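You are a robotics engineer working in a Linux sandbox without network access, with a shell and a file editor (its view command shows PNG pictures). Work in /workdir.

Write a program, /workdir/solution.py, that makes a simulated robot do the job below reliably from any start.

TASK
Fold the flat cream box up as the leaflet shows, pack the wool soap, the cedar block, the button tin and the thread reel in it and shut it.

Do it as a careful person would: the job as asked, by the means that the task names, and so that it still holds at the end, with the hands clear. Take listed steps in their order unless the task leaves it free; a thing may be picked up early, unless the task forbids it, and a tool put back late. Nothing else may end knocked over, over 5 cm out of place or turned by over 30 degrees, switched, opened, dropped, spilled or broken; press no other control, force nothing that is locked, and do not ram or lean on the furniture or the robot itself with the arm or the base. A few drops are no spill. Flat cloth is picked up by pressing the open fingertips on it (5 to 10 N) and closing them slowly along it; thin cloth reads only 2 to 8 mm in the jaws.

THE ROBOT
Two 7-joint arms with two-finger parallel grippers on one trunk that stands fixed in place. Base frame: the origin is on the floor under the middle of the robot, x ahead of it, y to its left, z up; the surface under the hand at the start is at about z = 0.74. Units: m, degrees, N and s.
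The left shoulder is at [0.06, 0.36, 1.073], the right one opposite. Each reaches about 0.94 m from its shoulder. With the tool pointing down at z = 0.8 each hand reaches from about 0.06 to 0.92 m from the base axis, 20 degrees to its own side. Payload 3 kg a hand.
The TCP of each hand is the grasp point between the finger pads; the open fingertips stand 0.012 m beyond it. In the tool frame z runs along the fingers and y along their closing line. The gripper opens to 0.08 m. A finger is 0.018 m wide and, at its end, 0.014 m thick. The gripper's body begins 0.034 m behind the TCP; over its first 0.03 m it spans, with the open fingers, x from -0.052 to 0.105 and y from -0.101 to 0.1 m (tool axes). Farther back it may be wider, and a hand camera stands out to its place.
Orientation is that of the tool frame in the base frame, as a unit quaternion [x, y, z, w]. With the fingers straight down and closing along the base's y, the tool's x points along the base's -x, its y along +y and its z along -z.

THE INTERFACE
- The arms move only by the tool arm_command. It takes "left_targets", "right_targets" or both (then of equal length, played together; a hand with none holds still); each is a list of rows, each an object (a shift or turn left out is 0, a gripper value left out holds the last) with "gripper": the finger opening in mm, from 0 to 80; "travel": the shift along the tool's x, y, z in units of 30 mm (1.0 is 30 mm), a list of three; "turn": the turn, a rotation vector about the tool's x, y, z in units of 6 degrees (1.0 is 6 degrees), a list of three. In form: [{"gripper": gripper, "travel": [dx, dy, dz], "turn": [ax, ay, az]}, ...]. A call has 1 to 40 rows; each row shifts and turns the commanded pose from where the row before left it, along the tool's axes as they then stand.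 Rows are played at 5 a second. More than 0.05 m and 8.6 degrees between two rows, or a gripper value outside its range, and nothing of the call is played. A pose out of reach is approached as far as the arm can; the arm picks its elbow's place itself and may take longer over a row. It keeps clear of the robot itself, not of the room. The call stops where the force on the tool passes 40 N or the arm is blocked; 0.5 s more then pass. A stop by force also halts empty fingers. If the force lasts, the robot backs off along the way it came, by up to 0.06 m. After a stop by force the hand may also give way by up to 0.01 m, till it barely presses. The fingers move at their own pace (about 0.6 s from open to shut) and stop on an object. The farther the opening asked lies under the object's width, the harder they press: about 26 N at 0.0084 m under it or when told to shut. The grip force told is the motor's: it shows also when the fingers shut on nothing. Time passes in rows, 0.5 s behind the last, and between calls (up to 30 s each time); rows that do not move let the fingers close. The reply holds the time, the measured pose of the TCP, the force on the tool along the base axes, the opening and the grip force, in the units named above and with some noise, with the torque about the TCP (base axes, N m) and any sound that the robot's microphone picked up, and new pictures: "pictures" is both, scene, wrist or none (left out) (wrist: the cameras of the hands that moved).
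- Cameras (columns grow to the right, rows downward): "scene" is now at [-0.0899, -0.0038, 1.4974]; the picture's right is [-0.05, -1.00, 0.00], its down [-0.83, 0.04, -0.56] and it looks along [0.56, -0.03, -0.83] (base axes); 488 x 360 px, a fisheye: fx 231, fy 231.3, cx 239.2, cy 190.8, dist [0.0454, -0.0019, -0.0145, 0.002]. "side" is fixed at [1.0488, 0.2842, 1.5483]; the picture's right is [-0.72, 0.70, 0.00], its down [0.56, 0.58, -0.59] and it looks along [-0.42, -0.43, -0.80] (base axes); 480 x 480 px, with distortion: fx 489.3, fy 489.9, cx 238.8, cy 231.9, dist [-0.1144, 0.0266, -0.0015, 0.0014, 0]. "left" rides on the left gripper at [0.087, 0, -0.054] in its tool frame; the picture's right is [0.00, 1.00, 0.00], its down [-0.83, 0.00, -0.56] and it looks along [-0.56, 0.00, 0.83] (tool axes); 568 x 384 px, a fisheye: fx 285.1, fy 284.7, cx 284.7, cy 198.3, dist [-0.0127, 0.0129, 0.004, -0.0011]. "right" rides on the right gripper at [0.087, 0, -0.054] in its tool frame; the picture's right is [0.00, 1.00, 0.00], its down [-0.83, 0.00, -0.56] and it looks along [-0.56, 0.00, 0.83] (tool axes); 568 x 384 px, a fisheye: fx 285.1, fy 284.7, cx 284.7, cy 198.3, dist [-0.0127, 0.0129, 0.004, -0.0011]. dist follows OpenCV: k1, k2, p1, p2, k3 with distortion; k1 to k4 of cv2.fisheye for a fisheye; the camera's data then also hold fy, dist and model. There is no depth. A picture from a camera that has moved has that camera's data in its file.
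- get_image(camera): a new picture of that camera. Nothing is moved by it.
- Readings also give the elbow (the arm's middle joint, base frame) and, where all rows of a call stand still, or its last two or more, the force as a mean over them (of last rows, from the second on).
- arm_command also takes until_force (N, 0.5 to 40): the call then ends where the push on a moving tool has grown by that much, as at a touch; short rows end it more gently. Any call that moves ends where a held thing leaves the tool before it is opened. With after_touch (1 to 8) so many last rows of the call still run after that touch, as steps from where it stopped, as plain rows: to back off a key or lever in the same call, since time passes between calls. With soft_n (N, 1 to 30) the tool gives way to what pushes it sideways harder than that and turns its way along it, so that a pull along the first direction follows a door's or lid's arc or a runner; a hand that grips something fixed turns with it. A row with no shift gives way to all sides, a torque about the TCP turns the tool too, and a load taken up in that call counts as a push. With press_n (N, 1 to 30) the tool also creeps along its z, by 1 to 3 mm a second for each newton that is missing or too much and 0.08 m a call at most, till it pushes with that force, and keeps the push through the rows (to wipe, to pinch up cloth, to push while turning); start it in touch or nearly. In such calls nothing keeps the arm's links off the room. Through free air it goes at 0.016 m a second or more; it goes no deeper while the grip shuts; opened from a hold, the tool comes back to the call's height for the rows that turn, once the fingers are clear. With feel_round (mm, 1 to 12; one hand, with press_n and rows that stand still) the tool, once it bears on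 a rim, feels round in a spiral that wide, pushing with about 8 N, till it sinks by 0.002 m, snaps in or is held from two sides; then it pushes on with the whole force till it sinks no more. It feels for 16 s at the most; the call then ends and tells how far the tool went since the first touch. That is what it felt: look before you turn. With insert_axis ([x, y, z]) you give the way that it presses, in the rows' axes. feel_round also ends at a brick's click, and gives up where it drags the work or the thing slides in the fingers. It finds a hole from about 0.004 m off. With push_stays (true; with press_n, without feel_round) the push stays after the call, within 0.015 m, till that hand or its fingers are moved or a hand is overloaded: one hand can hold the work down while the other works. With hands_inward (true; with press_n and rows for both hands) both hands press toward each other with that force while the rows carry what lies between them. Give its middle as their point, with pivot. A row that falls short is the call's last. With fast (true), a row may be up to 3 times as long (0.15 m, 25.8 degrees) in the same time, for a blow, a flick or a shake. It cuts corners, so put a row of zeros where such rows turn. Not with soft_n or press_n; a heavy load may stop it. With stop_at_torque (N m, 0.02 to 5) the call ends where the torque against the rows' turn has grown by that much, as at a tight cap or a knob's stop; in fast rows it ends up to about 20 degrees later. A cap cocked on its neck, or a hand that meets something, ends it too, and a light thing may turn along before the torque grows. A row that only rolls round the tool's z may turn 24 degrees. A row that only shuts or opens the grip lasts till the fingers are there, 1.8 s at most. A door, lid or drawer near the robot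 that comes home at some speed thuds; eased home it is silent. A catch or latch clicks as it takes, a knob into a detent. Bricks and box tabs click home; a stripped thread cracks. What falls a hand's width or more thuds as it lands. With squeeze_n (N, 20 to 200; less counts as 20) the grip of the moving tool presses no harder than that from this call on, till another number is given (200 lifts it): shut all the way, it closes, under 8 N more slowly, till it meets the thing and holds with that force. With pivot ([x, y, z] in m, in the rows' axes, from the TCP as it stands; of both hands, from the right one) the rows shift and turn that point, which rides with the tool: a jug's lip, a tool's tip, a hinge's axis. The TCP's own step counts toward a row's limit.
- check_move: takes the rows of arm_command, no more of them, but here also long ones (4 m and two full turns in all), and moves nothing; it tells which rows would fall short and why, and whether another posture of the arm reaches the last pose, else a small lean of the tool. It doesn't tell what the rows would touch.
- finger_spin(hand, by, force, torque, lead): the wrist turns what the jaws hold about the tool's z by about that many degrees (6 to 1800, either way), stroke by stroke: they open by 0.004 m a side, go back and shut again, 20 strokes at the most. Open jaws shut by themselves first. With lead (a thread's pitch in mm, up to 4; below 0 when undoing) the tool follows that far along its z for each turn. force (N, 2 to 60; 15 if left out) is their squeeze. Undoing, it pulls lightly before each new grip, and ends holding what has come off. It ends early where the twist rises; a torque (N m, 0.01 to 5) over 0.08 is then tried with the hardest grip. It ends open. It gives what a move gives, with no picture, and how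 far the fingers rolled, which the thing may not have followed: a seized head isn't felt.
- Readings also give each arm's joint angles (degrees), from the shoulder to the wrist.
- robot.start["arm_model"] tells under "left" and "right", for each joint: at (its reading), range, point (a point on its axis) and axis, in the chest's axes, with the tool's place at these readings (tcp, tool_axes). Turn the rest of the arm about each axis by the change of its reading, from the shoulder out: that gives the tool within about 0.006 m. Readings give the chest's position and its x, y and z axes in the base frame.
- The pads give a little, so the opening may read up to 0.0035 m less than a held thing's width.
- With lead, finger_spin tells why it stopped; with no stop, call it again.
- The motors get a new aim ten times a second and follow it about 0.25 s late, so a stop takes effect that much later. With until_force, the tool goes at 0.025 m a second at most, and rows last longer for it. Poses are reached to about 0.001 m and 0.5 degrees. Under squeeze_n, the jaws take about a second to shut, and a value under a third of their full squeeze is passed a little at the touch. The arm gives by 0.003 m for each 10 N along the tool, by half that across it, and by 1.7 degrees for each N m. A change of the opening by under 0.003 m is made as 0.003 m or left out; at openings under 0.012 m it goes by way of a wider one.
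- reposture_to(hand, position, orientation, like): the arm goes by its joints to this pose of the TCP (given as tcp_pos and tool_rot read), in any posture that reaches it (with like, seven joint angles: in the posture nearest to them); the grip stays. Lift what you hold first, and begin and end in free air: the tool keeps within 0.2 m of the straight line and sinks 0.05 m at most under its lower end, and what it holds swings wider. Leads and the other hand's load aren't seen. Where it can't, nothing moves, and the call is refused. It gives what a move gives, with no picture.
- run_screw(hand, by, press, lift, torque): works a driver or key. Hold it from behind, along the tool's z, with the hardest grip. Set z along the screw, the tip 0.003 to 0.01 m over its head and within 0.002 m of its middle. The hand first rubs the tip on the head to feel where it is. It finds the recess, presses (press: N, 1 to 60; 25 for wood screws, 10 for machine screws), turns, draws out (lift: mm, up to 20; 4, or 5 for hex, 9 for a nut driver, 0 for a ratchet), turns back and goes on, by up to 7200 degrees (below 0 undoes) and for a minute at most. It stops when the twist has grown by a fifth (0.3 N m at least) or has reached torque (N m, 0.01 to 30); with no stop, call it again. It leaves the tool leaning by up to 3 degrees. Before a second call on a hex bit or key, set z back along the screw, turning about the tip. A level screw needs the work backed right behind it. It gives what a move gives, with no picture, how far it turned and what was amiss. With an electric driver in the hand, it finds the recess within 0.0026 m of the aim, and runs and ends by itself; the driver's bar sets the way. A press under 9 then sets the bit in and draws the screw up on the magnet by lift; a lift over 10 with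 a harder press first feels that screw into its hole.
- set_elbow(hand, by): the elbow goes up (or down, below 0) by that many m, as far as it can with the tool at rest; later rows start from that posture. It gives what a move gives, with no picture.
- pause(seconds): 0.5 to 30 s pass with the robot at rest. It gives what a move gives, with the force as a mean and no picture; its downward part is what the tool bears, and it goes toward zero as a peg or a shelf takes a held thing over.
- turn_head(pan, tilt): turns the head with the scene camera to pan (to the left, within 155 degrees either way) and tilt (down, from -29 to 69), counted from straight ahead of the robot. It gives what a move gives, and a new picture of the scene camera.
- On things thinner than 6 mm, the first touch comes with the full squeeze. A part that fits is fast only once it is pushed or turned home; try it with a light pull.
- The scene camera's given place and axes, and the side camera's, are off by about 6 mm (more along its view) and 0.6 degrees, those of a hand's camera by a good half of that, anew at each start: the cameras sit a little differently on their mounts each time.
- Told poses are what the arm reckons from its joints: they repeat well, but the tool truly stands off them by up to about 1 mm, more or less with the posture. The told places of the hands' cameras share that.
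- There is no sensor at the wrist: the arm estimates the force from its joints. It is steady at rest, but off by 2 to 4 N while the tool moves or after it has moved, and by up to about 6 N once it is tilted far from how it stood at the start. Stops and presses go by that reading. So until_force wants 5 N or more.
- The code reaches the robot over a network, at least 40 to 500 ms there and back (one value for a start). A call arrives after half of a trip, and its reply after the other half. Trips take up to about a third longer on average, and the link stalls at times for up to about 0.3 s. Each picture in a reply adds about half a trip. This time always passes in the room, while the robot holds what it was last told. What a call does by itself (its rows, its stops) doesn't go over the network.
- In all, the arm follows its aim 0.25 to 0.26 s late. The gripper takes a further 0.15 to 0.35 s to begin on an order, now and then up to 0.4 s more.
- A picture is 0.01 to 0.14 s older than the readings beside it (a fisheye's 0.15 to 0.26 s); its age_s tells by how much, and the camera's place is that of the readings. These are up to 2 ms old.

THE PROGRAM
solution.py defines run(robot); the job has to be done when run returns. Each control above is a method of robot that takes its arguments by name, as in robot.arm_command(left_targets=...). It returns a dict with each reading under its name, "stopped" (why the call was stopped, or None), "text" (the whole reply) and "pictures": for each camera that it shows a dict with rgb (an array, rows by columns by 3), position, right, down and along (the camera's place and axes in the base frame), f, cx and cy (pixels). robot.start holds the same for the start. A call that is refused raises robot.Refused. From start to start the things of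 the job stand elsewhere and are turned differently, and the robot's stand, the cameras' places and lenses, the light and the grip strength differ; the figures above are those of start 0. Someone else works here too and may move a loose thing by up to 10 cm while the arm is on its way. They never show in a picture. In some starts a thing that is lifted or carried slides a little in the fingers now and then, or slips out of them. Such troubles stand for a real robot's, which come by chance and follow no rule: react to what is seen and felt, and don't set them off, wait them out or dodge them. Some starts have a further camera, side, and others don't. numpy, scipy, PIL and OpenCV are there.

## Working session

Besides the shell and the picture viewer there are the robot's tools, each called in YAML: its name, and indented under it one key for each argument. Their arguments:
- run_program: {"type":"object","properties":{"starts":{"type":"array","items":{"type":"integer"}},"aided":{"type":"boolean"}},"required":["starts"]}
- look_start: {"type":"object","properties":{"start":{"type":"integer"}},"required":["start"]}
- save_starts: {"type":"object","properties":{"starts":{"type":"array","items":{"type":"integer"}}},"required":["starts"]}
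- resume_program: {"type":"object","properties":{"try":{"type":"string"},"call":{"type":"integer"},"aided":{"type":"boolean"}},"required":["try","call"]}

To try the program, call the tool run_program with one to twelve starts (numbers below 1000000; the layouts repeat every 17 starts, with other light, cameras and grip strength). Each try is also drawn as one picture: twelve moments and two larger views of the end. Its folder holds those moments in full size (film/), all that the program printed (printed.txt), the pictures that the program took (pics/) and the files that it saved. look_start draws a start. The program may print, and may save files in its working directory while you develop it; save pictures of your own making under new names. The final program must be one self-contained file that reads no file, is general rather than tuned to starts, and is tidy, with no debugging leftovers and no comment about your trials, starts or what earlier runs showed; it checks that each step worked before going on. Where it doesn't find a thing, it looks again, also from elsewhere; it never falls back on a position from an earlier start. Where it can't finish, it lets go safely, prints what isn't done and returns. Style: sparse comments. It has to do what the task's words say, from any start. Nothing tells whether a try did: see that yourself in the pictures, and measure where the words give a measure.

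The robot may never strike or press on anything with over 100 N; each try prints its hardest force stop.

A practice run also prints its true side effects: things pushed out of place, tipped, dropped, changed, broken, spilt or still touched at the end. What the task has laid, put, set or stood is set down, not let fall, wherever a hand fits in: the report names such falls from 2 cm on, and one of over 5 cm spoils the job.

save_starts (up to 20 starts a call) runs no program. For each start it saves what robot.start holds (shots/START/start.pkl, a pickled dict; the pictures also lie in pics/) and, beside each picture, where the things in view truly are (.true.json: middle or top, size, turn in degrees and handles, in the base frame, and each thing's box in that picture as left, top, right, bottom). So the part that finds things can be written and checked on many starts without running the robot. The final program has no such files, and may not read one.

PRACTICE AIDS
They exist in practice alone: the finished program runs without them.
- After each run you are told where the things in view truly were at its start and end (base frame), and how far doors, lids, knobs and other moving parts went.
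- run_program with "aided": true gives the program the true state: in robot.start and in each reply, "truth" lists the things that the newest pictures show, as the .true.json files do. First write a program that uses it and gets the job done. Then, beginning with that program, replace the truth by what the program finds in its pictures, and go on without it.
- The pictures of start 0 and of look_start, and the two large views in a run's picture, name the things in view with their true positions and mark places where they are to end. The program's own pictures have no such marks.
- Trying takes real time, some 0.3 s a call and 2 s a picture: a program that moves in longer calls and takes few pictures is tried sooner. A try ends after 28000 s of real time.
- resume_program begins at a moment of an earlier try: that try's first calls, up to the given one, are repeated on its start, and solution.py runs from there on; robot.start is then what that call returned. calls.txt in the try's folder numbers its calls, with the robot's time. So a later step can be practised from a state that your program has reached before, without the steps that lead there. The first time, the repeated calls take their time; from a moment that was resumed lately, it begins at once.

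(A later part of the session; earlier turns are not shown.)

```bash
cd /workdir/new; cat p3_eyes.py p4_find.py
```

```text
# ---------------------------------------------------------------- pictures

def hidden(eye, points, solids):
    """Which points lie behind one of the convex solids, each given by its faces' normals and limits."""
    covered = np.zeros(len(points), bool)
    for normals, limits in solids:
        rate, room = (eye - points) @ normals.T, limits - points @ normals.T
        t = room / np.where(np.abs(rate) < 1e-9, 1e-9, rate)
        enter, leave = np.where(rate < 0, t, 0).max(1), np.where(rate < 0, 1, t).min(1)
        covered |= np.maximum(enter, 0) < np.minimum(leave, 1)
    return covered


class View:
    """A picture; fix is its camera's mounting error (shift and turn), wood the table's tone as that camera sees it."""

    def __init__(self, camera, picture, hands, fix, wood):
        self.camera, self.picture, self.fix, self.wood = camera, picture, fix, wood
        self.told = vec(picture['right'], picture['down'], picture['along'])
        smooth = cv2.GaussianBlur(picture['rgb'].astype(np.float32), (0, 0), 0.7)
        red, green, blue = np.log(smooth + 6).transpose(2, 0, 1)
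        self.tones = np.dstack([(red + 2 * green + blue) / 4, red - green, blue - green]).astype(np.float32)
        self.lit = cv2.erode((cv2.blur(smooth.max(2), (3, 3)) > 5).astype(np.float32), np.ones((7, 7)), borderValue=0)
        self.hands = []
        for p, R, opening in hands:
            blocks = hand_blocks(opening)
            for block in blocks[:-2] if np.linalg.norm(p + R @ CAMERA_PLACE - self.eye) < 20 else blocks:
                normals = np.vstack([R.T, -R.T])
                self.hands.append((normals, np.r_[block[:, 1], -block[:, 0]] + normals @ p + 3))

    @property
    def eye(self):
        return 1000 * vec(*self.picture['position']) + self.fix[:3] @ self.told

    def project(self, points):
        c, k = self.picture, self.picture['dist']
        axes = cv2.Rodrigues(np.radians(self.fix[3:]))[0].T @ self.told
        x, y, z = np.moveaxis((points - self.eye) @ axes.T, -1, 0)
        r = np.hypot(x, y) + 1e-9
        t = np.arctan2(r, z)
        scale = t * (1 + np.polyval(np.r_[k[3::-1], 0], np.minimum(t, 1.5) ** 2)) / r
        return np.stack([c['cx'] + c['f'] * x * scale, c['cy'] + c['fy'] * y * scale], -1)

    def read(self, pixels, image=None):
        image = self.tones if image is None else image
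        flat = pixels.reshape(-1, 2).astype(np.float32)
        grid = np.vstack([flat, np.zeros((1024 - len(flat) % 1024, 2), np.float32)]).reshape(-1, 1024, 2)
        values = cv2.remap(image, grid, None, cv2.INTER_LINEAR)
        return values.reshape((-1,) + image.shape[2:])[:len(flat)].reshape(pixels.shape[:-1] + image.shape[2:])

    def sees(self, points, solids=()):
        return (self.read(self.project(points), self.lit) > 0.9) & ~hidden(self.eye, points, self.hands + list(solids))

    def sees_map(self, points, solids=()):
        coarse = points[::3, ::3]
        seen = self.sees(coarse.reshape(-1, 3), solids).reshape(coarse.shape[:2]).astype(np.uint8)
        return cv2.erode(seen, np.ones((2, 2))).repeat(3, 0).repeat(3, 1)[:len(points), :points.shape[1]] > 0

    def slopes(self, pixels, normals, reach):
        """Changes of tone per pixel along each normal, every half pixel out to reach."""
        along = np.arange(-reach - 0.5, reach + 0.6, 0.5)[:, None, None] * normals[:, None, None]
        across = vec(-2, -1, 0, 1, 2)[:, None] * (normals[:, ::-1] * (1, -1))[:, None, None]
        tones = self.read(pixels[:, None, None] + along + across).mean(2)
        return tones[:, 2:] - tones[:, :-2]


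class Outline:
    """The box's edges that a view should show, and how strongly it shows an edge near each."""

    def __init__(self, view, box, reach, solids=(), only=None):
        points, out, face = box.edges()
        toward = view.eye - points
        distance = np.linalg.norm(toward, axis=1)
        face_on, cut_on = (face * toward).sum(1) / distance, (out * toward).sum(1) / distance
        cut_width = CARD * cut_on * view.picture['f'] / distance
        crease = EDGES[:, 10] > 0
        folded = vec(0, *[box.angles[name] for name in NAMES[1:]])[EDGE_PANEL] > 40
        on_face = face_on > 0.08
        raised = points[:, 2] > box.origin[2] + 5
        keep = np.where(crease, folded & (on_face | (cut_on > 0.08)), on_face | (cut_width > 1.5) & raised)
        keep &= True if only is None else only[EDGE_PANEL]
        keep[keep] = view.sees(points[keep], box.solids() + list(solids))
        self.points, self.panel = points[keep], EDGE_PANEL[keep]
        out, face, on_face, cut_width, crease = (part[keep] for part in (out, face, on_face, cut_width, crease))

        pixels = view.project(self.points)
        J = np.stack([view.project(self.points + axis) - pixels for axis in (X, Y, Z)], 2)
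        normals = np.einsum('nij,nj->ni', J, np.cross(out, face))[:, ::-1] * (1, -1)
        away = np.einsum('nij,nj->ni', J, np.where(on_face[:, None], out, face))
        normals *= (np.sign((normals * away).sum(1)) / (np.linalg.norm(normals, axis=1) + 1e-9))[:, None]
        self.gradient = np.einsum('ni,nij->nj', normals, J)

        light, red, blue = np.moveaxis(view.slopes(pixels, normals, reach), -1, 0)
        darker = np.where(crease, 0, np.where(on_face, 1 * (cut_width > 0.7), -1))[:, None]
        light = np.where(darker == 0, 0.7 * light, np.maximum(-darker * light, 0))
        warmer = np.maximum(red - 0.5 * blue, 0) * (darker >= 0)
        self.strength = np.hypot(light, 2.2 * warmer)
        self.offsets = np.arange(-reach, reach + 0.1, 0.5)

    def nearest(self, spread):
        """Offset in pixels and weight of the likeliest edge at each point."""
        s, rows = self.strength, np.arange(len(self.strength))
        peaks = (s[:, 1:-1] >= s[:, :-2]) & (s[:, 1:-1] > s[:, 2:])
        rating = peaks * np.tanh(s[:, 1:-1] / 0.12) * np.exp(-0.5 * (self.offsets[1:-1] / spread) ** 2)
        k = rating.argmax(1) + 1
        before, top, after = s[rows, k - 1], s[rows, k], s[rows, k + 1]
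        offset = self.offsets[k] + 0.25 * (after - before) / np.maximum(2 * top - before - after, 1e-6)
        return offset, top ** 4 / (top ** 4 + 0.045 ** 4) * (rating.max(1) > 0)

    def agreement(self, spread=1.2):
        offset, weight = self.nearest(spread)
        return weight * np.exp(-0.5 * (offset / spread) ** 2)


def fit_box(views, box, doubt, spreads=(5, 4, 3, 2, 1.5, 1, 1), solids=()):
    """Fits the box to the views' edges; doubt names what may change, and by about how much."""
    keys, fixes = list(doubt), {view.camera: view.fix for view in views}
    sigma, moved = vec(*doubt.values()), vec(*[fixes[key[0]][key[1]] if key[0] in fixes else 0 for key in keys])
    for spread in spreads:
        A, b = np.diag(sigma ** -2), -moved / sigma ** 2
        frames = dict(zip(NAMES, box.frames()))
        for view in views:
            outline = Outline(view, box, int(2 * spread) + 1, solids)
            P, columns = outline.points, []
            for key in keys:
                if key in NAMES:
                    (R, t), panel = frames[key], PANELS[NAMES.index(key)]
                    motion = np.radians(np.cross(R @ panel.axis, P - t - R @ panel.hinge)) * CARRIED[key][outline.panel, None]
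                elif key == 'yaw':
                    motion = np.radians(np.cross(Z, P - box.origin))
                elif key in ('x', 'y', 'z'):
                    motion = np.eye(3)['xyz'.index(key)]
                else:
                    axis = -view.told[key[1] % 3] * (key[0] == view.camera)
                    motion = axis if key[1] < 3 else np.radians(np.cross(axis, P - view.eye))
                columns.append((outline.gradient * motion).sum(1))
            J = np.array(columns).T
            offset, weight = outline.nearest(spread)
            weight = 0.5 * weight / (1 + (offset / (0.8 * spread)) ** 2) ** 2 / spread
            A, b = A + J.T @ (weight[:, None] * J), b + J.T @ (weight * offset)
        step = np.linalg.solve(A, b)
        moved += step
        change = dict(zip(keys, step))
        box = box.but(vec(*[change.get(k, 0) for k in 'xyz']), change.get('yaw', 0),
                      {name: box.angles[name] + change[name] for name in keys if name in NAMES})
        for camera, fix in fixes.items():
            fix += [change.get((camera, k), 0) for k in range(6)]
    return box


def agreement(views, box, solids=()):
    values = np.concatenate([Outline(view, box, 3, solids).agreement() for view in views])
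    return values.sum() / (len(values) + 5)


def scan_crease(views, box, name, angles, solids=()):
    """The box with one crease at the angle where the most of what it carries meets an edge."""
    def support(guess):
        outlines = [Outline(view, guess, 4, solids, CARRIED[name]) for view in views]
        return sum((outline.agreement(1.8) - 0.4).sum() for outline in outlines)

    return max((box.but(angles={name: angle}) for angle in angles), key=support)


# ---------------------------------------------------------------- finding things

CELL = 4.0
GRID = np.stack(np.meshgrid(np.arange(200, 1050, CELL), np.arange(-620, 480, CELL), [0], indexing='ij'), -1)[:, :, 0]


def cell_of(points):
    return np.round((np.asarray(points)[..., :2] - GRID[0, 0, :2]) / CELL).astype(int)


def paint(polygons, shape=GRID.shape[:2], origin=GRID[0, 0, :2]):
    mask = np.zeros(shape, np.uint8)
    for corners in polygons:
        cv2.fillConvexPoly(mask, cv2.convexHull(np.round((corners[:, :2] - origin) / CELL * 8).astype(np.int32)[:, ::-1]), 1, shift=3)
    return mask


def cast(eye, points, height):
    return eye + (points - eye) * (eye[2] - height) / (eye[2] - points[:, 2:])


def distance_from(mask):
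    return CELL * cv2.distanceTransform(1 - mask.astype(np.uint8), cv2.DIST_L2, 5)


def from_above(view, height, solids=()):
    """The picture laid on a level plane, and where it is to be trusted."""
    points = GRID + height * Z
    return view.read(view.project(points)), view.sees_map(points, solids)


def warmth(tones):
    return tones[..., 1] - 0.5 * tones[..., 2]


def box_guesses(view, box, yaws, reach=330):
    """Poses of the box at which its outline best parts pale card from warm wood."""
    height = box.origin[2]
    tones, seen = from_above(view, height)
    middle = seen & (np.abs(GRID[..., :2] - box.origin[:2]).max(-1) < 230)
    wood = np.percentile(warmth(tones)[middle], 70)
    warm = np.where(seen, np.clip((warmth(tones) - wood) / 0.12 + 0.5, -0.5, 0.5), 0).astype(np.float32)
    rated = []
    for yaw in yaws:
        turned = box.but(turn=yaw - box.yaw)
        centre = turned.world(55 * Y)
        inside = paint([cast(view.eye, corners, height) - centre for corners in turned.corners()], (121, 121), -60 * CELL)
        ring = (distance_from(inside) < 14) & (inside == 0)
        rim = (distance_from(1 - inside) < 14) & (inside > 0)
        score = cv2.filter2D(warm, -1, (ring / ring.sum() - rim / rim.sum()).astype(np.float32))
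        score[np.abs(GRID[..., :2] - centre[:2]).max(-1) > reach] = -1
        k = np.unravel_index(score.argmax(), score.shape)
        rated.append((score[k], turned.but(GRID[k] + height * Z - centre)))
    guesses = []
    for _, guess in sorted(rated, key=lambda pair: -pair[0]):
        if all(abs(wrap(guess.yaw - other.yaw)) > 20 for other in guesses):
            guesses.append(guess)
    return guesses[:3]


def wood_tone(view, box):
    tones, seen = from_above(view, box.origin[2], solids=box.solids())
    gap = distance_from(paint(box.corners()))
    tones = tones[seen & (gap > 8) & (gap < 90)]
    if len(tones) < 50:
        return None
    return np.median(tones[warmth(tones) > np.percentile(warmth(tones), 40)], 0)


class Table:
    """The bare part of the table: its near edge, its left edge and the foot of the leaflet."""

    def __init__(self, view, box, covered):
        self.height = box.origin[2]
        tones, seen = from_above(view, self.height)
        off = cv2.blur(tones, (2, 2)) - wood_tone(view, box)
        wood = (warmth(off) > -0.085) & (warmth(off) < 0.15) & (off[..., 0] > -1)
        bare = cv2.morphologyEx((wood | covered).astype(np.uint8), cv2.MORPH_OPEN, np.ones((3, 3)))
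        labels = cv2.connectedComponents(bare, connectivity=4)[1]
        bare = labels == labels[tuple(cell_of(box.origin))]
        bare = cv2.morphologyEx(bare.astype(np.uint8), cv2.MORPH_CLOSE, np.ones((3, 3))) > 0
        xs, ys = GRID[:, 0, 0], GRID[0, :, 1]
        beside = (ys > box.origin[1] - 200) & (ys < box.origin[1] + 50)
        self.near = np.median(xs[bare[:, beside].argmax(0)])
        rows = (xs > self.near + 30) & (xs < 950)
        self.left = np.percentile(ys[::-1][bare[rows, ::-1].argmax(1)], 30)
        rows = (xs > self.near + 140) & (xs < self.near + 470)
        stops = ~bare[rows] & (ys < self.left - 350)
        x, y = xs[rows], ys[::-1][stops[:, ::-1].argmax(1)]
        i, j = np.triu_indices(len(x), 15)
        self.slope = np.median((y[j] - y[i]) / (x[j] - x[i]))
        self.offset = np.median(y - self.slope * x)
        on_top = (GRID[..., 0] > self.near + 12) & (GRID[..., 1] < self.left - 12)
        self.free = distance_from(on_top & ~bare)
        self.top = on_top & (GRID[..., 1] > self.foot(GRID[..., 0]))

    def foot(self, x):
        return self.offset + self.slope * x

    def leaflet_gap(self, points):
        """Distance in front of the leaflet, which leans away from its foot."""
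        rise = np.clip(points[:, 2] - self.height, 0, None)
        return np.maximum(0.8 * (points[:, 1] - self.foot(points[:, 0]) + 0.7 * rise), rise - 270)


class Thing:
    """One of the things to pack; its colour is rated against the wood, and a share of its top lacks it."""

    def __init__(self, name, size, is_round, plain, slot, colour):
        self.name, self.size, self.round, self.plain, self.colour = name, vec(*size), is_round, plain, colour
        self.slot, self.place, self.yaw = vec(*slot, CARD), None, 0.0
        self.sure = 0.16 if plain == 1 else 0.42
        self.snags = []

    @property
    def radius(self):
        return self.size[0] / 2 if self.round else np.linalg.norm(self.size[:2]) / 2

    def rate(self, tones):
        return self.colour(tones[..., 1], tones[..., 2])

    def level(self, height, yaw, share=1):
        ring = cs(np.arange(0, 360, 18)).T if self.round else vec((1, -1), (-1, -1), (-1, 2 * share - 1), (1, 2 * share - 1))
        return np.c_[ring * self.size[:2] / 2, np.full(len(ring), height)] @ rot(Z, yaw).T

    def corners(self, yaw):
        return np.vstack([self.level(0, yaw), self.level(self.size[2], yaw)])

    def solid(self):
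        sides = cs(self.yaw + np.arange(0, 360, 45 if self.round else 90)).T
        normals = np.vstack([np.c_[sides, np.zeros(len(sides))], Z])
        return normals, ((self.corners(self.yaw) + self.place) @ normals.T).max(0)

    def template(self, eye, yaw, cell):
        """Its coloured part less its surroundings, as cast from the eye on the level of its middle."""
        def shadow(points):
            fine = paint([cast(eye, points, self.size[2] / 2) * 3 * CELL / cell], (3 * n, 3 * n), -CELL * (3 * n - 1) / 2)
            return fine.reshape(n, 3, n, 3).mean((1, 3))

        n = 2 * int(64 / cell) + 1
        whole = shadow(self.corners(yaw))
        coloured = whole * (1 - shadow(self.level(self.size[2], yaw, self.plain))) if self.plain else whole
        around = cv2.dilate(whole, cv2.getStructuringElement(cv2.MORPH_ELLIPSE, (2 * int(7 / cell) + 1,) * 2)) - coloured
        return (coloured / (coloured.sum() + 1) - around / around.sum()).astype(np.float32), coloured.sum() * cell ** 2

    def match(self, views, near, reach, cell, yaws, solids=()):
        """The best place and yaw within reach of near, and how well the best view bears them out."""
        steps = cell * np.arange(-int(reach / cell) - int(64 / cell), int(reach / cell) + int(64 / cell) + 1)
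        points = near + np.stack(np.meshgrid(steps, steps, self.size[2] / 2, indexing='ij'), -1)[:, :, 0]
        scores, weights = [], []
        for view in views:
            tones = view.read(view.project(points))
            glare = ramp(tones[..., 0], 5.3, 5.45)
            rating = np.maximum(self.rate(tones - view.wood), glare / 2) - 0.5
            rating *= view.sees_map(points, solids)
            templates = [self.template(view.eye - near, yaw, cell) for yaw in yaws]
            scores.append([cv2.matchTemplate(rating.astype(np.float32), t, cv2.TM_CCORR) for t, _ in templates])
            weights.append(templates[0][1] * (view.eye - near)[2] / np.linalg.norm(view.eye - near) ** 3)
        total = np.tensordot(weights, scores, 1)
        k, i, j = np.unravel_index(total.argmax(), total.shape)
        return near + cell * (vec(i, j, 0) - int(reach / cell) * (X + Y)), yaws[k], max(score[k][i, j] for score in scores)

    def fit(self, views, near, reach, solids=()):
        turns = [0] if self.round else np.arange(0, 360 if self.plain else 180, 15)
        place, yaw, _ = self.match(views, near, reach, 3, turns, solids)
        return self.match(views, place, 6, 1, [0] if self.round else yaw + np.arange(-14, 15, 2), solids)

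    def search(self, views, height, allowed, solids=()):
        """Tries the spots of the table that show most of its colour."""
        total, seen_by = 0, 0.01
        for view in views:
            tones, seen = from_above(view, height + self.size[2] / 2, solids=solids)
            rating = self.rate(tones - view.wood) * seen
            total = total + cv2.blur(rating, (7, 7)) - 1.3 * cv2.blur(rating, (31, 31))
            seen_by = seen_by + seen
        total, found = total / seen_by * allowed, []
        for _ in range(4):
            near = GRID[np.unravel_index(total.argmax(), total.shape)] + height * Z
            total[np.linalg.norm(GRID[..., :2] - near[:2], axis=2) < 45] = 0
            found.append(self.fit(views, near, 27, solids))
        return max(found, key=lambda guess: guess[2])


def ramp(value, low, high):
    return np.clip((value - low) / (high - low), 0, 1)


def make_things():
    return [Thing('wool soap', (56, 36, 19), False, 0.33, (36, -15),
                  lambda red, blue: ramp(-red, 0.19, 0.28) * ramp(blue, 0.13, 0.22)),
            Thing('cedar block', (55, 32, 18), False, 0, (-36, -17),
                  lambda red, blue: ramp(red, 0.12, 0.22) * ramp(-red, -0.6, -0.48) * ramp(blue + 0.4 * red, -0.08, -0.02)),
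            Thing('button tin', (42, 42, 18), True, 0, (30, 31),
                  lambda red, blue: ramp(-red, 0.15, 0.25) * ramp(-red - blue, 0.15, 0.3)),
            Thing('thread reel', (32, 32, 21), True, 1, (-32, 31),
                  lambda red, blue: ramp(red, 0.35, 0.6) * ramp(blue, -0.2, -0.1))]
```

```bash
cd /workdir/new; cat p5_bench.py p6_move.py
```

```text
# ---------------------------------------------------------------- looking

CAMERAS = ('scene',) + HANDS
PLACE_DOUBT = {'x': 20, 'y': 20, 'yaw': 6}
MOUNT_DOUBT = {(camera, k): doubt * (1.7 if camera == 'scene' else 1)
               for camera in CAMERAS for k, doubt in enumerate((4, 4, 6, 0.4, 0.4, 0.4))}
CAMERA_AXIS = vec(-0.5631, 0, 0.8264)
WIDE_FIT = (8, 6, 5, 4, 3, 2, 1.5, 1, 1)


class Bench:
    """What is known of the table and of all that is on it, and the looks that keep it up to date."""

    def __init__(self, robot):
        self.robot, self.arms = robot, Arms(robot)
        self.fixes = {camera: np.zeros(6) for camera in CAMERAS}
        self.woods = {camera: np.zeros(3) for camera in CAMERAS}
        self.things = make_things()
        self.box, self.table, self.focus = Box((620, -20, 740), 180), None, None

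    @property
    def front(self):
        """The hand on the side of the box's front wall."""
        return 'left' if self.box.axes[1, 1] < 0 else 'right'

    @property
    def back(self):
        return HANDS[self.front == 'left']

    def side(self, h):
        return -Y if h == self.front else Y

    def solids(self, but=None):
        return [thing.solid() for thing in self.things if thing.place is not None and thing is not but]

    def pictures(self, cameras):
        hands = [self.arms.pose(h) + (self.arms.opening(h),) for h in HANDS]
        return [View(camera, self.robot.get_image(camera=camera)['pictures'][camera], hands,
                     self.fixes[camera], self.woods[camera]) for camera in cameras]

    def ceiling(self):
        return max(self.box.origin[2] + 150, max(corners[:, 2].max() for corners in self.box.corners()) + 50)

    def fly(self, goals, opening=80):
        """Takes the hands straight up clear of the work, over, and down to their goals."""
        arms, ceiling = self.arms, self.ceiling()
        rises = {h: ceiling - arms.aim[h][0][2] for h in goals}
        if max(rises.values()) > 1:
            arms.both({h: [up(arms.aim[h], max(rise, 0))] for h, rise in rises.items()}, step=25)
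        arms.both({h: [up(goal, max(ceiling - goal[0][2], 0)) + (opening,), goal, goal] for h, goal in goals.items()})
        arms.settle(goals)

    def overview(self, attempt=0):
        x, y, z = ((590, 230, 1090), (500, 330, 1090), (680, 170, 1050))[attempt % 3]
        self.fly({h: (vec(x, 0, z) + y * OUTWARD[h], upright(OUTWARD[h])) for h in HANDS})
        self.robot.turn_head(pan=-3, tilt=52)
        return self.pictures(CAMERAS)

    def find_box(self, yaws):
        for attempt in range(3):
            views = self.overview(attempt)
            for guess in box_guesses(views[0], self.box, yaws):
                for view in views[1:]:
                    box = fit_box([view], box_guesses(view, guess, [guess.yaw], 40)[0], PLACE_DOUBT, WIDE_FIT)
                    if agreement([view], box) > 0.55:
                        self.box = box
                        return views
        raise Failed('the box is not to be seen')

    def find_thing(self, thing, views=None):
        near = np.linalg.norm(GRID[..., :2] - self.box.origin[:2], axis=2) < 520
        for attempt in range(3):
            views = views if views and not attempt else self.overview(attempt)
            place, yaw, quality = thing.search(views, self.box.origin[2], self.table.top if self.table else near)
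            if quality > thing.sure:
                thing.place, thing.yaw = place, yaw
                return
        raise Failed('the %s is not to be seen' % thing.name)

    def survey(self):
        for _ in range(3):
            for fix in self.fixes.values():
                fix[:] = 0
            views = self.find_box(range(0, 360, 3))
            for view in views:
                view.fix[:3] = view.told @ (self.box.origin - box_guesses(view, self.box, [self.box.yaw], 40)[0].origin)
            self.box = fit_box(views, self.box, {**PLACE_DOUBT, **MOUNT_DOUBT}, WIDE_FIT)
            for view in views:
                view.wood[:] = wood_tone(view, self.box)
            covered = distance_from(paint(self.box.corners())) < 10
            for thing in self.things:
                self.find_thing(thing, views)
                covered |= np.linalg.norm(GRID[..., :2] - thing.place[:2], axis=2) < thing.radius + 22
            self.table = Table(views[0], self.box, covered)
            if self.calibrate(views):
                return
        raise Failed('the views of the blank do not agree')

    def calibrate(self, views):
        """Finds how the cameras sit on their mounts from views of the blank; tells whether these agree."""
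        middle = self.box.world(55 * Y)
        for turn, tilt, distance in ((90, -22, 250), (-90, 0, 260), (-90, -22, 230), (0, 14, 240), (0, -8, 280)):
            goals = {}
            for h, out in OUTWARD.items():
                camera = rot(Z, turn * out[1]) @ out
                R = lean(camera, tilt) @ upright(camera)
                p = middle + (125 if turn else 70) * out - R @ (distance * CAMERA_AXIS + CAMERA_PLACE)
                goals[h] = p + out * max(0, 135 - 3 * min(tilt, 0) * (turn == 0) - (p - middle) @ out), R
            if leeway(goals) > 0 and self.clearance(goals.values(), 80) > 15:
                self.fly(goals)
                views = views + self.pictures(HANDS)
        self.box = fit_box(views, self.box, {'z': 1.5, **PLACE_DOUBT, **MOUNT_DOUBT}, WIDE_FIT, self.solids())
        return min(agreement([view], self.box, self.solids()) for view in views) > 0.45

    def look(self, focus=0, creases=()):
        """Looks at the box from both ends, and measures where it is and how far the creases are folded."""
        def guesses():
            yield self.box
            for view in views:
                yield box_guesses(view, self.box, yaws)[0]

        yaws = self.box.yaw + np.arange(-45, 46, 3)
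        for attempt in range(2):
            if attempt:
                self.find_box(yaws)
            middle = focus * Y + max(185, self.ceiling() - self.box.origin[2] + 10) * Z
            self.fly({h: self.box.pose(middle + 100 * self.side(h), upright(self.side(h)), 0 * Z) for h in HANDS})
            views = self.pictures(HANDS)
            for guess in guesses():
                box = self.measure(views, guess, dict(creases))
                if agreement(views, box, self.solids()) > 0.55:
                    self.box, self.focus = box, focus
                    return views
        raise Failed('the box does not look as it should')

    def measure(self, views, box, creases):
        solids = self.solids()
        for name, (low, high) in creases.items():
            box = scan_crease(views, box, name, np.arange(low, high + 1, 3.0), solids)
        box = fit_box(views, box, PLACE_DOUBT, (8, 6, 4, 3, 2), solids)
        for name, (low, high) in creases.items():
            box = scan_crease(views, box, name, np.arange(low, high + 1, 3.0), solids)
        return fit_box(views, box, {**PLACE_DOUBT, **dict.fromkeys(creases, 5)}, (2.5, 2, 1.5, 1, 1), solids)

    def gap(self, points, but=None):
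        """The least gap from the points to the leaflet, the things and the raised parts of the box."""
        raised = [solid for solid, corners in zip(self.box.solids(), self.box.corners())
                  if corners[:, 2].max() > self.box.origin[2] + 8]
        return min([self.table.leaflet_gap(points).min()]
                   + [(points @ normals.T - limits).max(1).min() for normals, limits in raised + self.solids(but)])

    def clearance(self, poses, opening, but=None):
        points = hand_points(opening)
        return self.gap(np.vstack([points @ pose[1].T + pose[0] for pose in poses]), but)


def ease_off(bench):
    """Takes the weight off the fingers before the hands go anywhere."""
    arms = bench.arms
    arms.both({h: [(arms.pose(h)[0] + 4 * Z, arms.aim[h][1])] for h in HANDS})


def attempt(bench, what, action, *arguments):
    try:
        action(*arguments)
    except Failed as trouble:
        print('%s: %s' % (what, trouble))
    ease_off(bench)


# ---------------------------------------------------------------- carrying things

IDLE = {h: (vec(430, 0, 1120) + 330 * OUTWARD[h], upright(OUTWARD[h])) for h in HANDS}
WORK_ZONES = ((163, -135, 230), (90, -235, 385))


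class Grasp:
    """A way to hold a thing: the hand, its camera's bearing from the thing's length, and its lean."""

    def __init__(self, thing, h, turn, tilt):
        self.thing, self.hand, self.turn, self.tilt = thing, h, turn, tilt
        self.width = thing.size[0 if turn % 180 else 1]
        self.opening = min(80, self.width + 22)

    def pose(self, place, yaw):
        camera = rot(Z, yaw + self.turn) @ X
        R = lean(camera, self.tilt) @ upright(camera)
        return place + (5 + np.abs(cs(self.tilt)) @ (8, 8.5)) * Z - 4 * R[:, 2], R

    def strain(self, pose):
        """How awkward a pose is for the arm."""
        room, turn = leeway({self.hand: pose}), bearing(self.hand, pose[1])
        if room < 8 or not -105 < turn < 140:
            return np.inf
        return 0.4 * max(0, 45 - room) - 0.01 * room + 0.03 * abs(turn)


def find_route(bench, grasp, goal, yaw):
    """The lowest clear way for the held thing, as (place, yaw) pairs, or None."""
    thing, box = grasp.thing, bench.box
    x, y, _ = box.local(thing.place)
    aside = np.sign(x) * max(abs(x), 195)
    for lift in (10, 28, 49):
        for vias in ([], [(x, 20)], [(aside, y), (aside, 20)]):
            level = (0, 0, box.origin[2] + lift)
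            route = [(place * (1, 1, 0) + level, thing.yaw) for place in [thing.place] + [box.world((*via, 0)) for via in vias]]
            route.append((goal * (1, 1, 0) + level, yaw))
            poses = [grasp.pose(*stop) for stop in route]
            rows = bench.arms.path(grasp.hand, poses, 8, poses[0])
            body = (thing.corners(thing.yaw) + route[0][0] - poses[0][0]) @ poses[0][1]
            if (max(map(grasp.strain, poses)) < np.inf and bench.gap(np.vstack([body @ R.T + p for p, R in rows]), thing) > 4.5
                    and bench.clearance(rows[::2], grasp.width, thing) > 6):
                return route


def plan_carry(bench, thing, goal, cameras=None):
    """The easiest grasp and route to goal; cameras tells, by hand, how the hand may face there."""
    options = []
    for h in HANDS:
        for turn in range(0, 360, 30 if thing.round else 180 if cameras else 90):
            yaws = [np.degrees(np.arctan2(c[1], c[0])) - turn for c in cameras[h]] if cameras else [thing.yaw]
            for tilt in (0, -10, -19, 10) + (() if cameras else (-29, -38, 19)):
                grasp = Grasp(thing, h, turn, tilt)
                start = grasp.pose(thing.place, thing.yaw)
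                cost = grasp.strain(start) + abs(tilt) + 0.3 * grasp.width
                cost += 12 * sum(start[1][:, 0] @ camera > 0.8 for camera in thing.snags)
                options += [(cost + grasp.strain(grasp.pose(goal, yaw)) + 0.03 * abs(wrap(yaw - thing.yaw)), grasp, yaw)
                            for yaw in yaws]
    rated = []
    for cost, grasp, yaw in sorted((o for o in options if o[0] < np.inf), key=lambda o: o[0])[:40]:
        room = bench.clearance([grasp.pose(thing.place, thing.yaw)], grasp.opening, thing)
        if room > 2 and bench.clearance([grasp.pose(goal, yaw)], 0 if cameras else grasp.opening, thing) > 2:
            rated.append((cost + 2 * max(0, 15 - room), grasp, yaw))
    for _, grasp, yaw in sorted(rated, key=lambda o: o[0])[:6]:
        route = find_route(bench, grasp, goal, yaw)
        if route:
            return grasp, route


def hover(pose, distance=80):
    return pose[0] - distance * pose[1][:, 2], pose[1]


def sight(bench, thing, h, reach):
    """Looks for a thing with a hand's camera; tells whether it was about where it was expected."""
    solids = bench.solids(thing) + bench.box.solids()
    place, yaw, quality = thing.fit(bench.pictures([h]), thing.place, reach, solids)
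    if quality < thing.sure:
        bench.find_thing(thing)
        return False
    same = np.linalg.norm(place - thing.place) < 14 and abs(wrap(yaw - thing.yaw, 180)) < 18
    thing.place, thing.yaw = place, thing.yaw + wrap(yaw - thing.yaw, 180)
    return same


def carry(bench, thing, goal, grasp, route):
    """Takes a thing to goal; on any mishap it only finds out where the thing then is."""
    arms, h, yaw = bench.arms, grasp.hand, route[-1][1]
    bench.fly({**IDLE, h: hover(grasp.pose(thing.place, thing.yaw))})
    thing.snags.append(arms.aim[h][1][:, 0])
    if not sight(bench, thing, h, 110):
        return
    start, end = grasp.pose(thing.place, thing.yaw), grasp.pose(goal, yaw)
    arms.go(h, hover(start, 32), step=15, grip=grasp.opening)
    if arms.go(h, start, step=5, until_force=12):
        arms.go(h, hover(start), step=15)
        return
    arms.go(h, start, grip=0)
    try:
        if arms.opening(h) < 12:
            raise Failed('nothing in the fingers')
        way = [grasp.pose(*stop) for stop in route[1:]]
        arms.go(h, up(start, way[0][0][2] - start[0][2]), step=10, carrying=True)
        arms.go(h, *way, step=22, carrying=True)
        arms.go(h, up(end, -1), step=5, until_force=8, carrying=True)
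        thing.place, thing.yaw, thing.snags = goal, yaw, []
    except Failed as trouble:
        print('%s: %s' % (thing.name, trouble))
        thing.place = arms.pose(h)[0] * (1, 1, 0) + goal * Z
    arms.go(h, arms.aim[h], grip=max(arms.opening(h), grasp.width) + 8)
    arms.go(h, hover(arms.aim[h]), step=14)
    arms.go(h, arms.aim[h], grip=80)
    sight(bench, thing, h, 60)


def zone(box, half_width, low, high):
    return box.world([(x, y, 0) for x in (-half_width, half_width) for y in (low, high)])


def set_aside(bench, thing, blocked, wanted):
    """Takes a thing to the free spot of the table that lies nearest to wanted."""
    table, xy = bench.table, GRID[..., :2]
    free = (blocked > thing.radius + 6) & (distance_from(~table.top) > 28) & (table.free > 60)
    free &= xy[..., 1] > table.foot(xy[..., 0]) + 80
    free &= np.minimum(*[np.linalg.norm(xy - SHOULDER[h][:2], axis=2) for h in HANDS]) < 830
    for other in bench.things:
        free &= (other is thing) | (np.linalg.norm(xy - other.place[:2], axis=2) > thing.radius + other.radius + 32)
    for _ in range(8):
        if free.any():
            spot = GRID[free][np.linalg.norm(xy[free] - wanted[:2], axis=1).argmin()] + bench.box.origin * Z
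            plan = plan_carry(bench, thing, spot)
            if plan:
                return carry(bench, thing, spot, *plan)
            free &= np.linalg.norm(xy - spot[:2], axis=2) > 40
    raise Failed('no room for the ' + thing.name)


def work_place(bench):
    """Where the blank should lie for both hands to get at all its edges."""
    table, x = bench.table, np.clip(bench.table.near + 232, 570, 630)
    if bench.front == 'left':
        yaw, wanted, low, high = 180, 55, table.foot(x - 60) + 397, table.left - 85
    else:
        yaw, wanted, low, high = 0, -55, table.foot(x) + 275, table.left - 160
    y = np.clip(wanted, low, high) if low < high else max(high, low - 8)
    return bench.box.but((vec(x, y, 0) - bench.box.origin) * (1, 1, 0), wrap(yaw - bench.box.yaw))


def slide_path(box, goal):
    n = int(max(np.linalg.norm(goal.origin - box.origin) / 8, abs(goal.yaw - box.yaw) / 2)) + 1
    return [box.but((goal.origin - box.origin) * k / n, (goal.yaw - box.yaw) * k / n) for k in range(n + 1)]


def clear_way(bench):
    """Moves the things out of the blank's way to its work place, and out of the hands' way there."""
    goal = work_place(bench)
    swept = [corners for box in slide_path(bench.box, goal) for corners in box.corners()]
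    blocked = distance_from(paint(swept + [zone(goal, *limits) for limits in WORK_ZONES]))
    for moves in range(16):
        in_way = [thing for thing in bench.things if blocked[tuple(cell_of(thing.place))] < thing.radius - 3]
        if not in_way:
            return moves
        attempt(bench, 'clearing the way', set_aside, bench, in_way[0], blocked, in_way[0].place)
    raise Failed('the things could not be moved out of the way')


def slide_blank(bench, goal):
    """Slides the blank under the fingertips of both hands, which also feel the table's height."""
    arms, force = bench.arms, 18
    spots = {bench.front: vec(0, -40, CARD), bench.back: vec(0, 160, CARD)}

    def press(h, box):
        return box.pose(spots[h], upright(bench.side(h)))

    bench.fly({h: up(press(h, bench.box), 25) for h in HANDS})
    arms.both({h: [arms.loaded(h, press(h, bench.box), force * Z)] * 3 for h in HANDS}, step=5)
    height = np.mean([arms.pose(h)[0][2] for h in HANDS]) - TIP - CARD
    bench.box.origin[2] = goal.origin[2] = np.clip(height, bench.box.origin[2] - 2, bench.box.origin[2] + 2)
    path = slide_path(bench.box, goal)
    drag = {h: 0.4 * force * unit(press(h, bench.box)[0] - press(h, goal)[0]) for h in HANDS}
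    arms.play({h: [arms.loaded(h, press(h, box), force * Z + drag[h]) for box in path] for h in HANDS})
    bench.box = goal


def arrange(bench):
    clear_way(bench)
    for _ in range(9):
        bench.look(55)
        goal = work_place(bench)
        if clear_way(bench):
            continue
        off = np.abs(goal.origin - bench.box.origin)
        if off[0] < 8 and off[1] < 5 and abs(goal.yaw - bench.box.yaw) < 3:
            return
        attempt(bench, 'sliding the blank', slide_blank, bench, goal)
    raise Failed('the blank does not slide to its work place')
```

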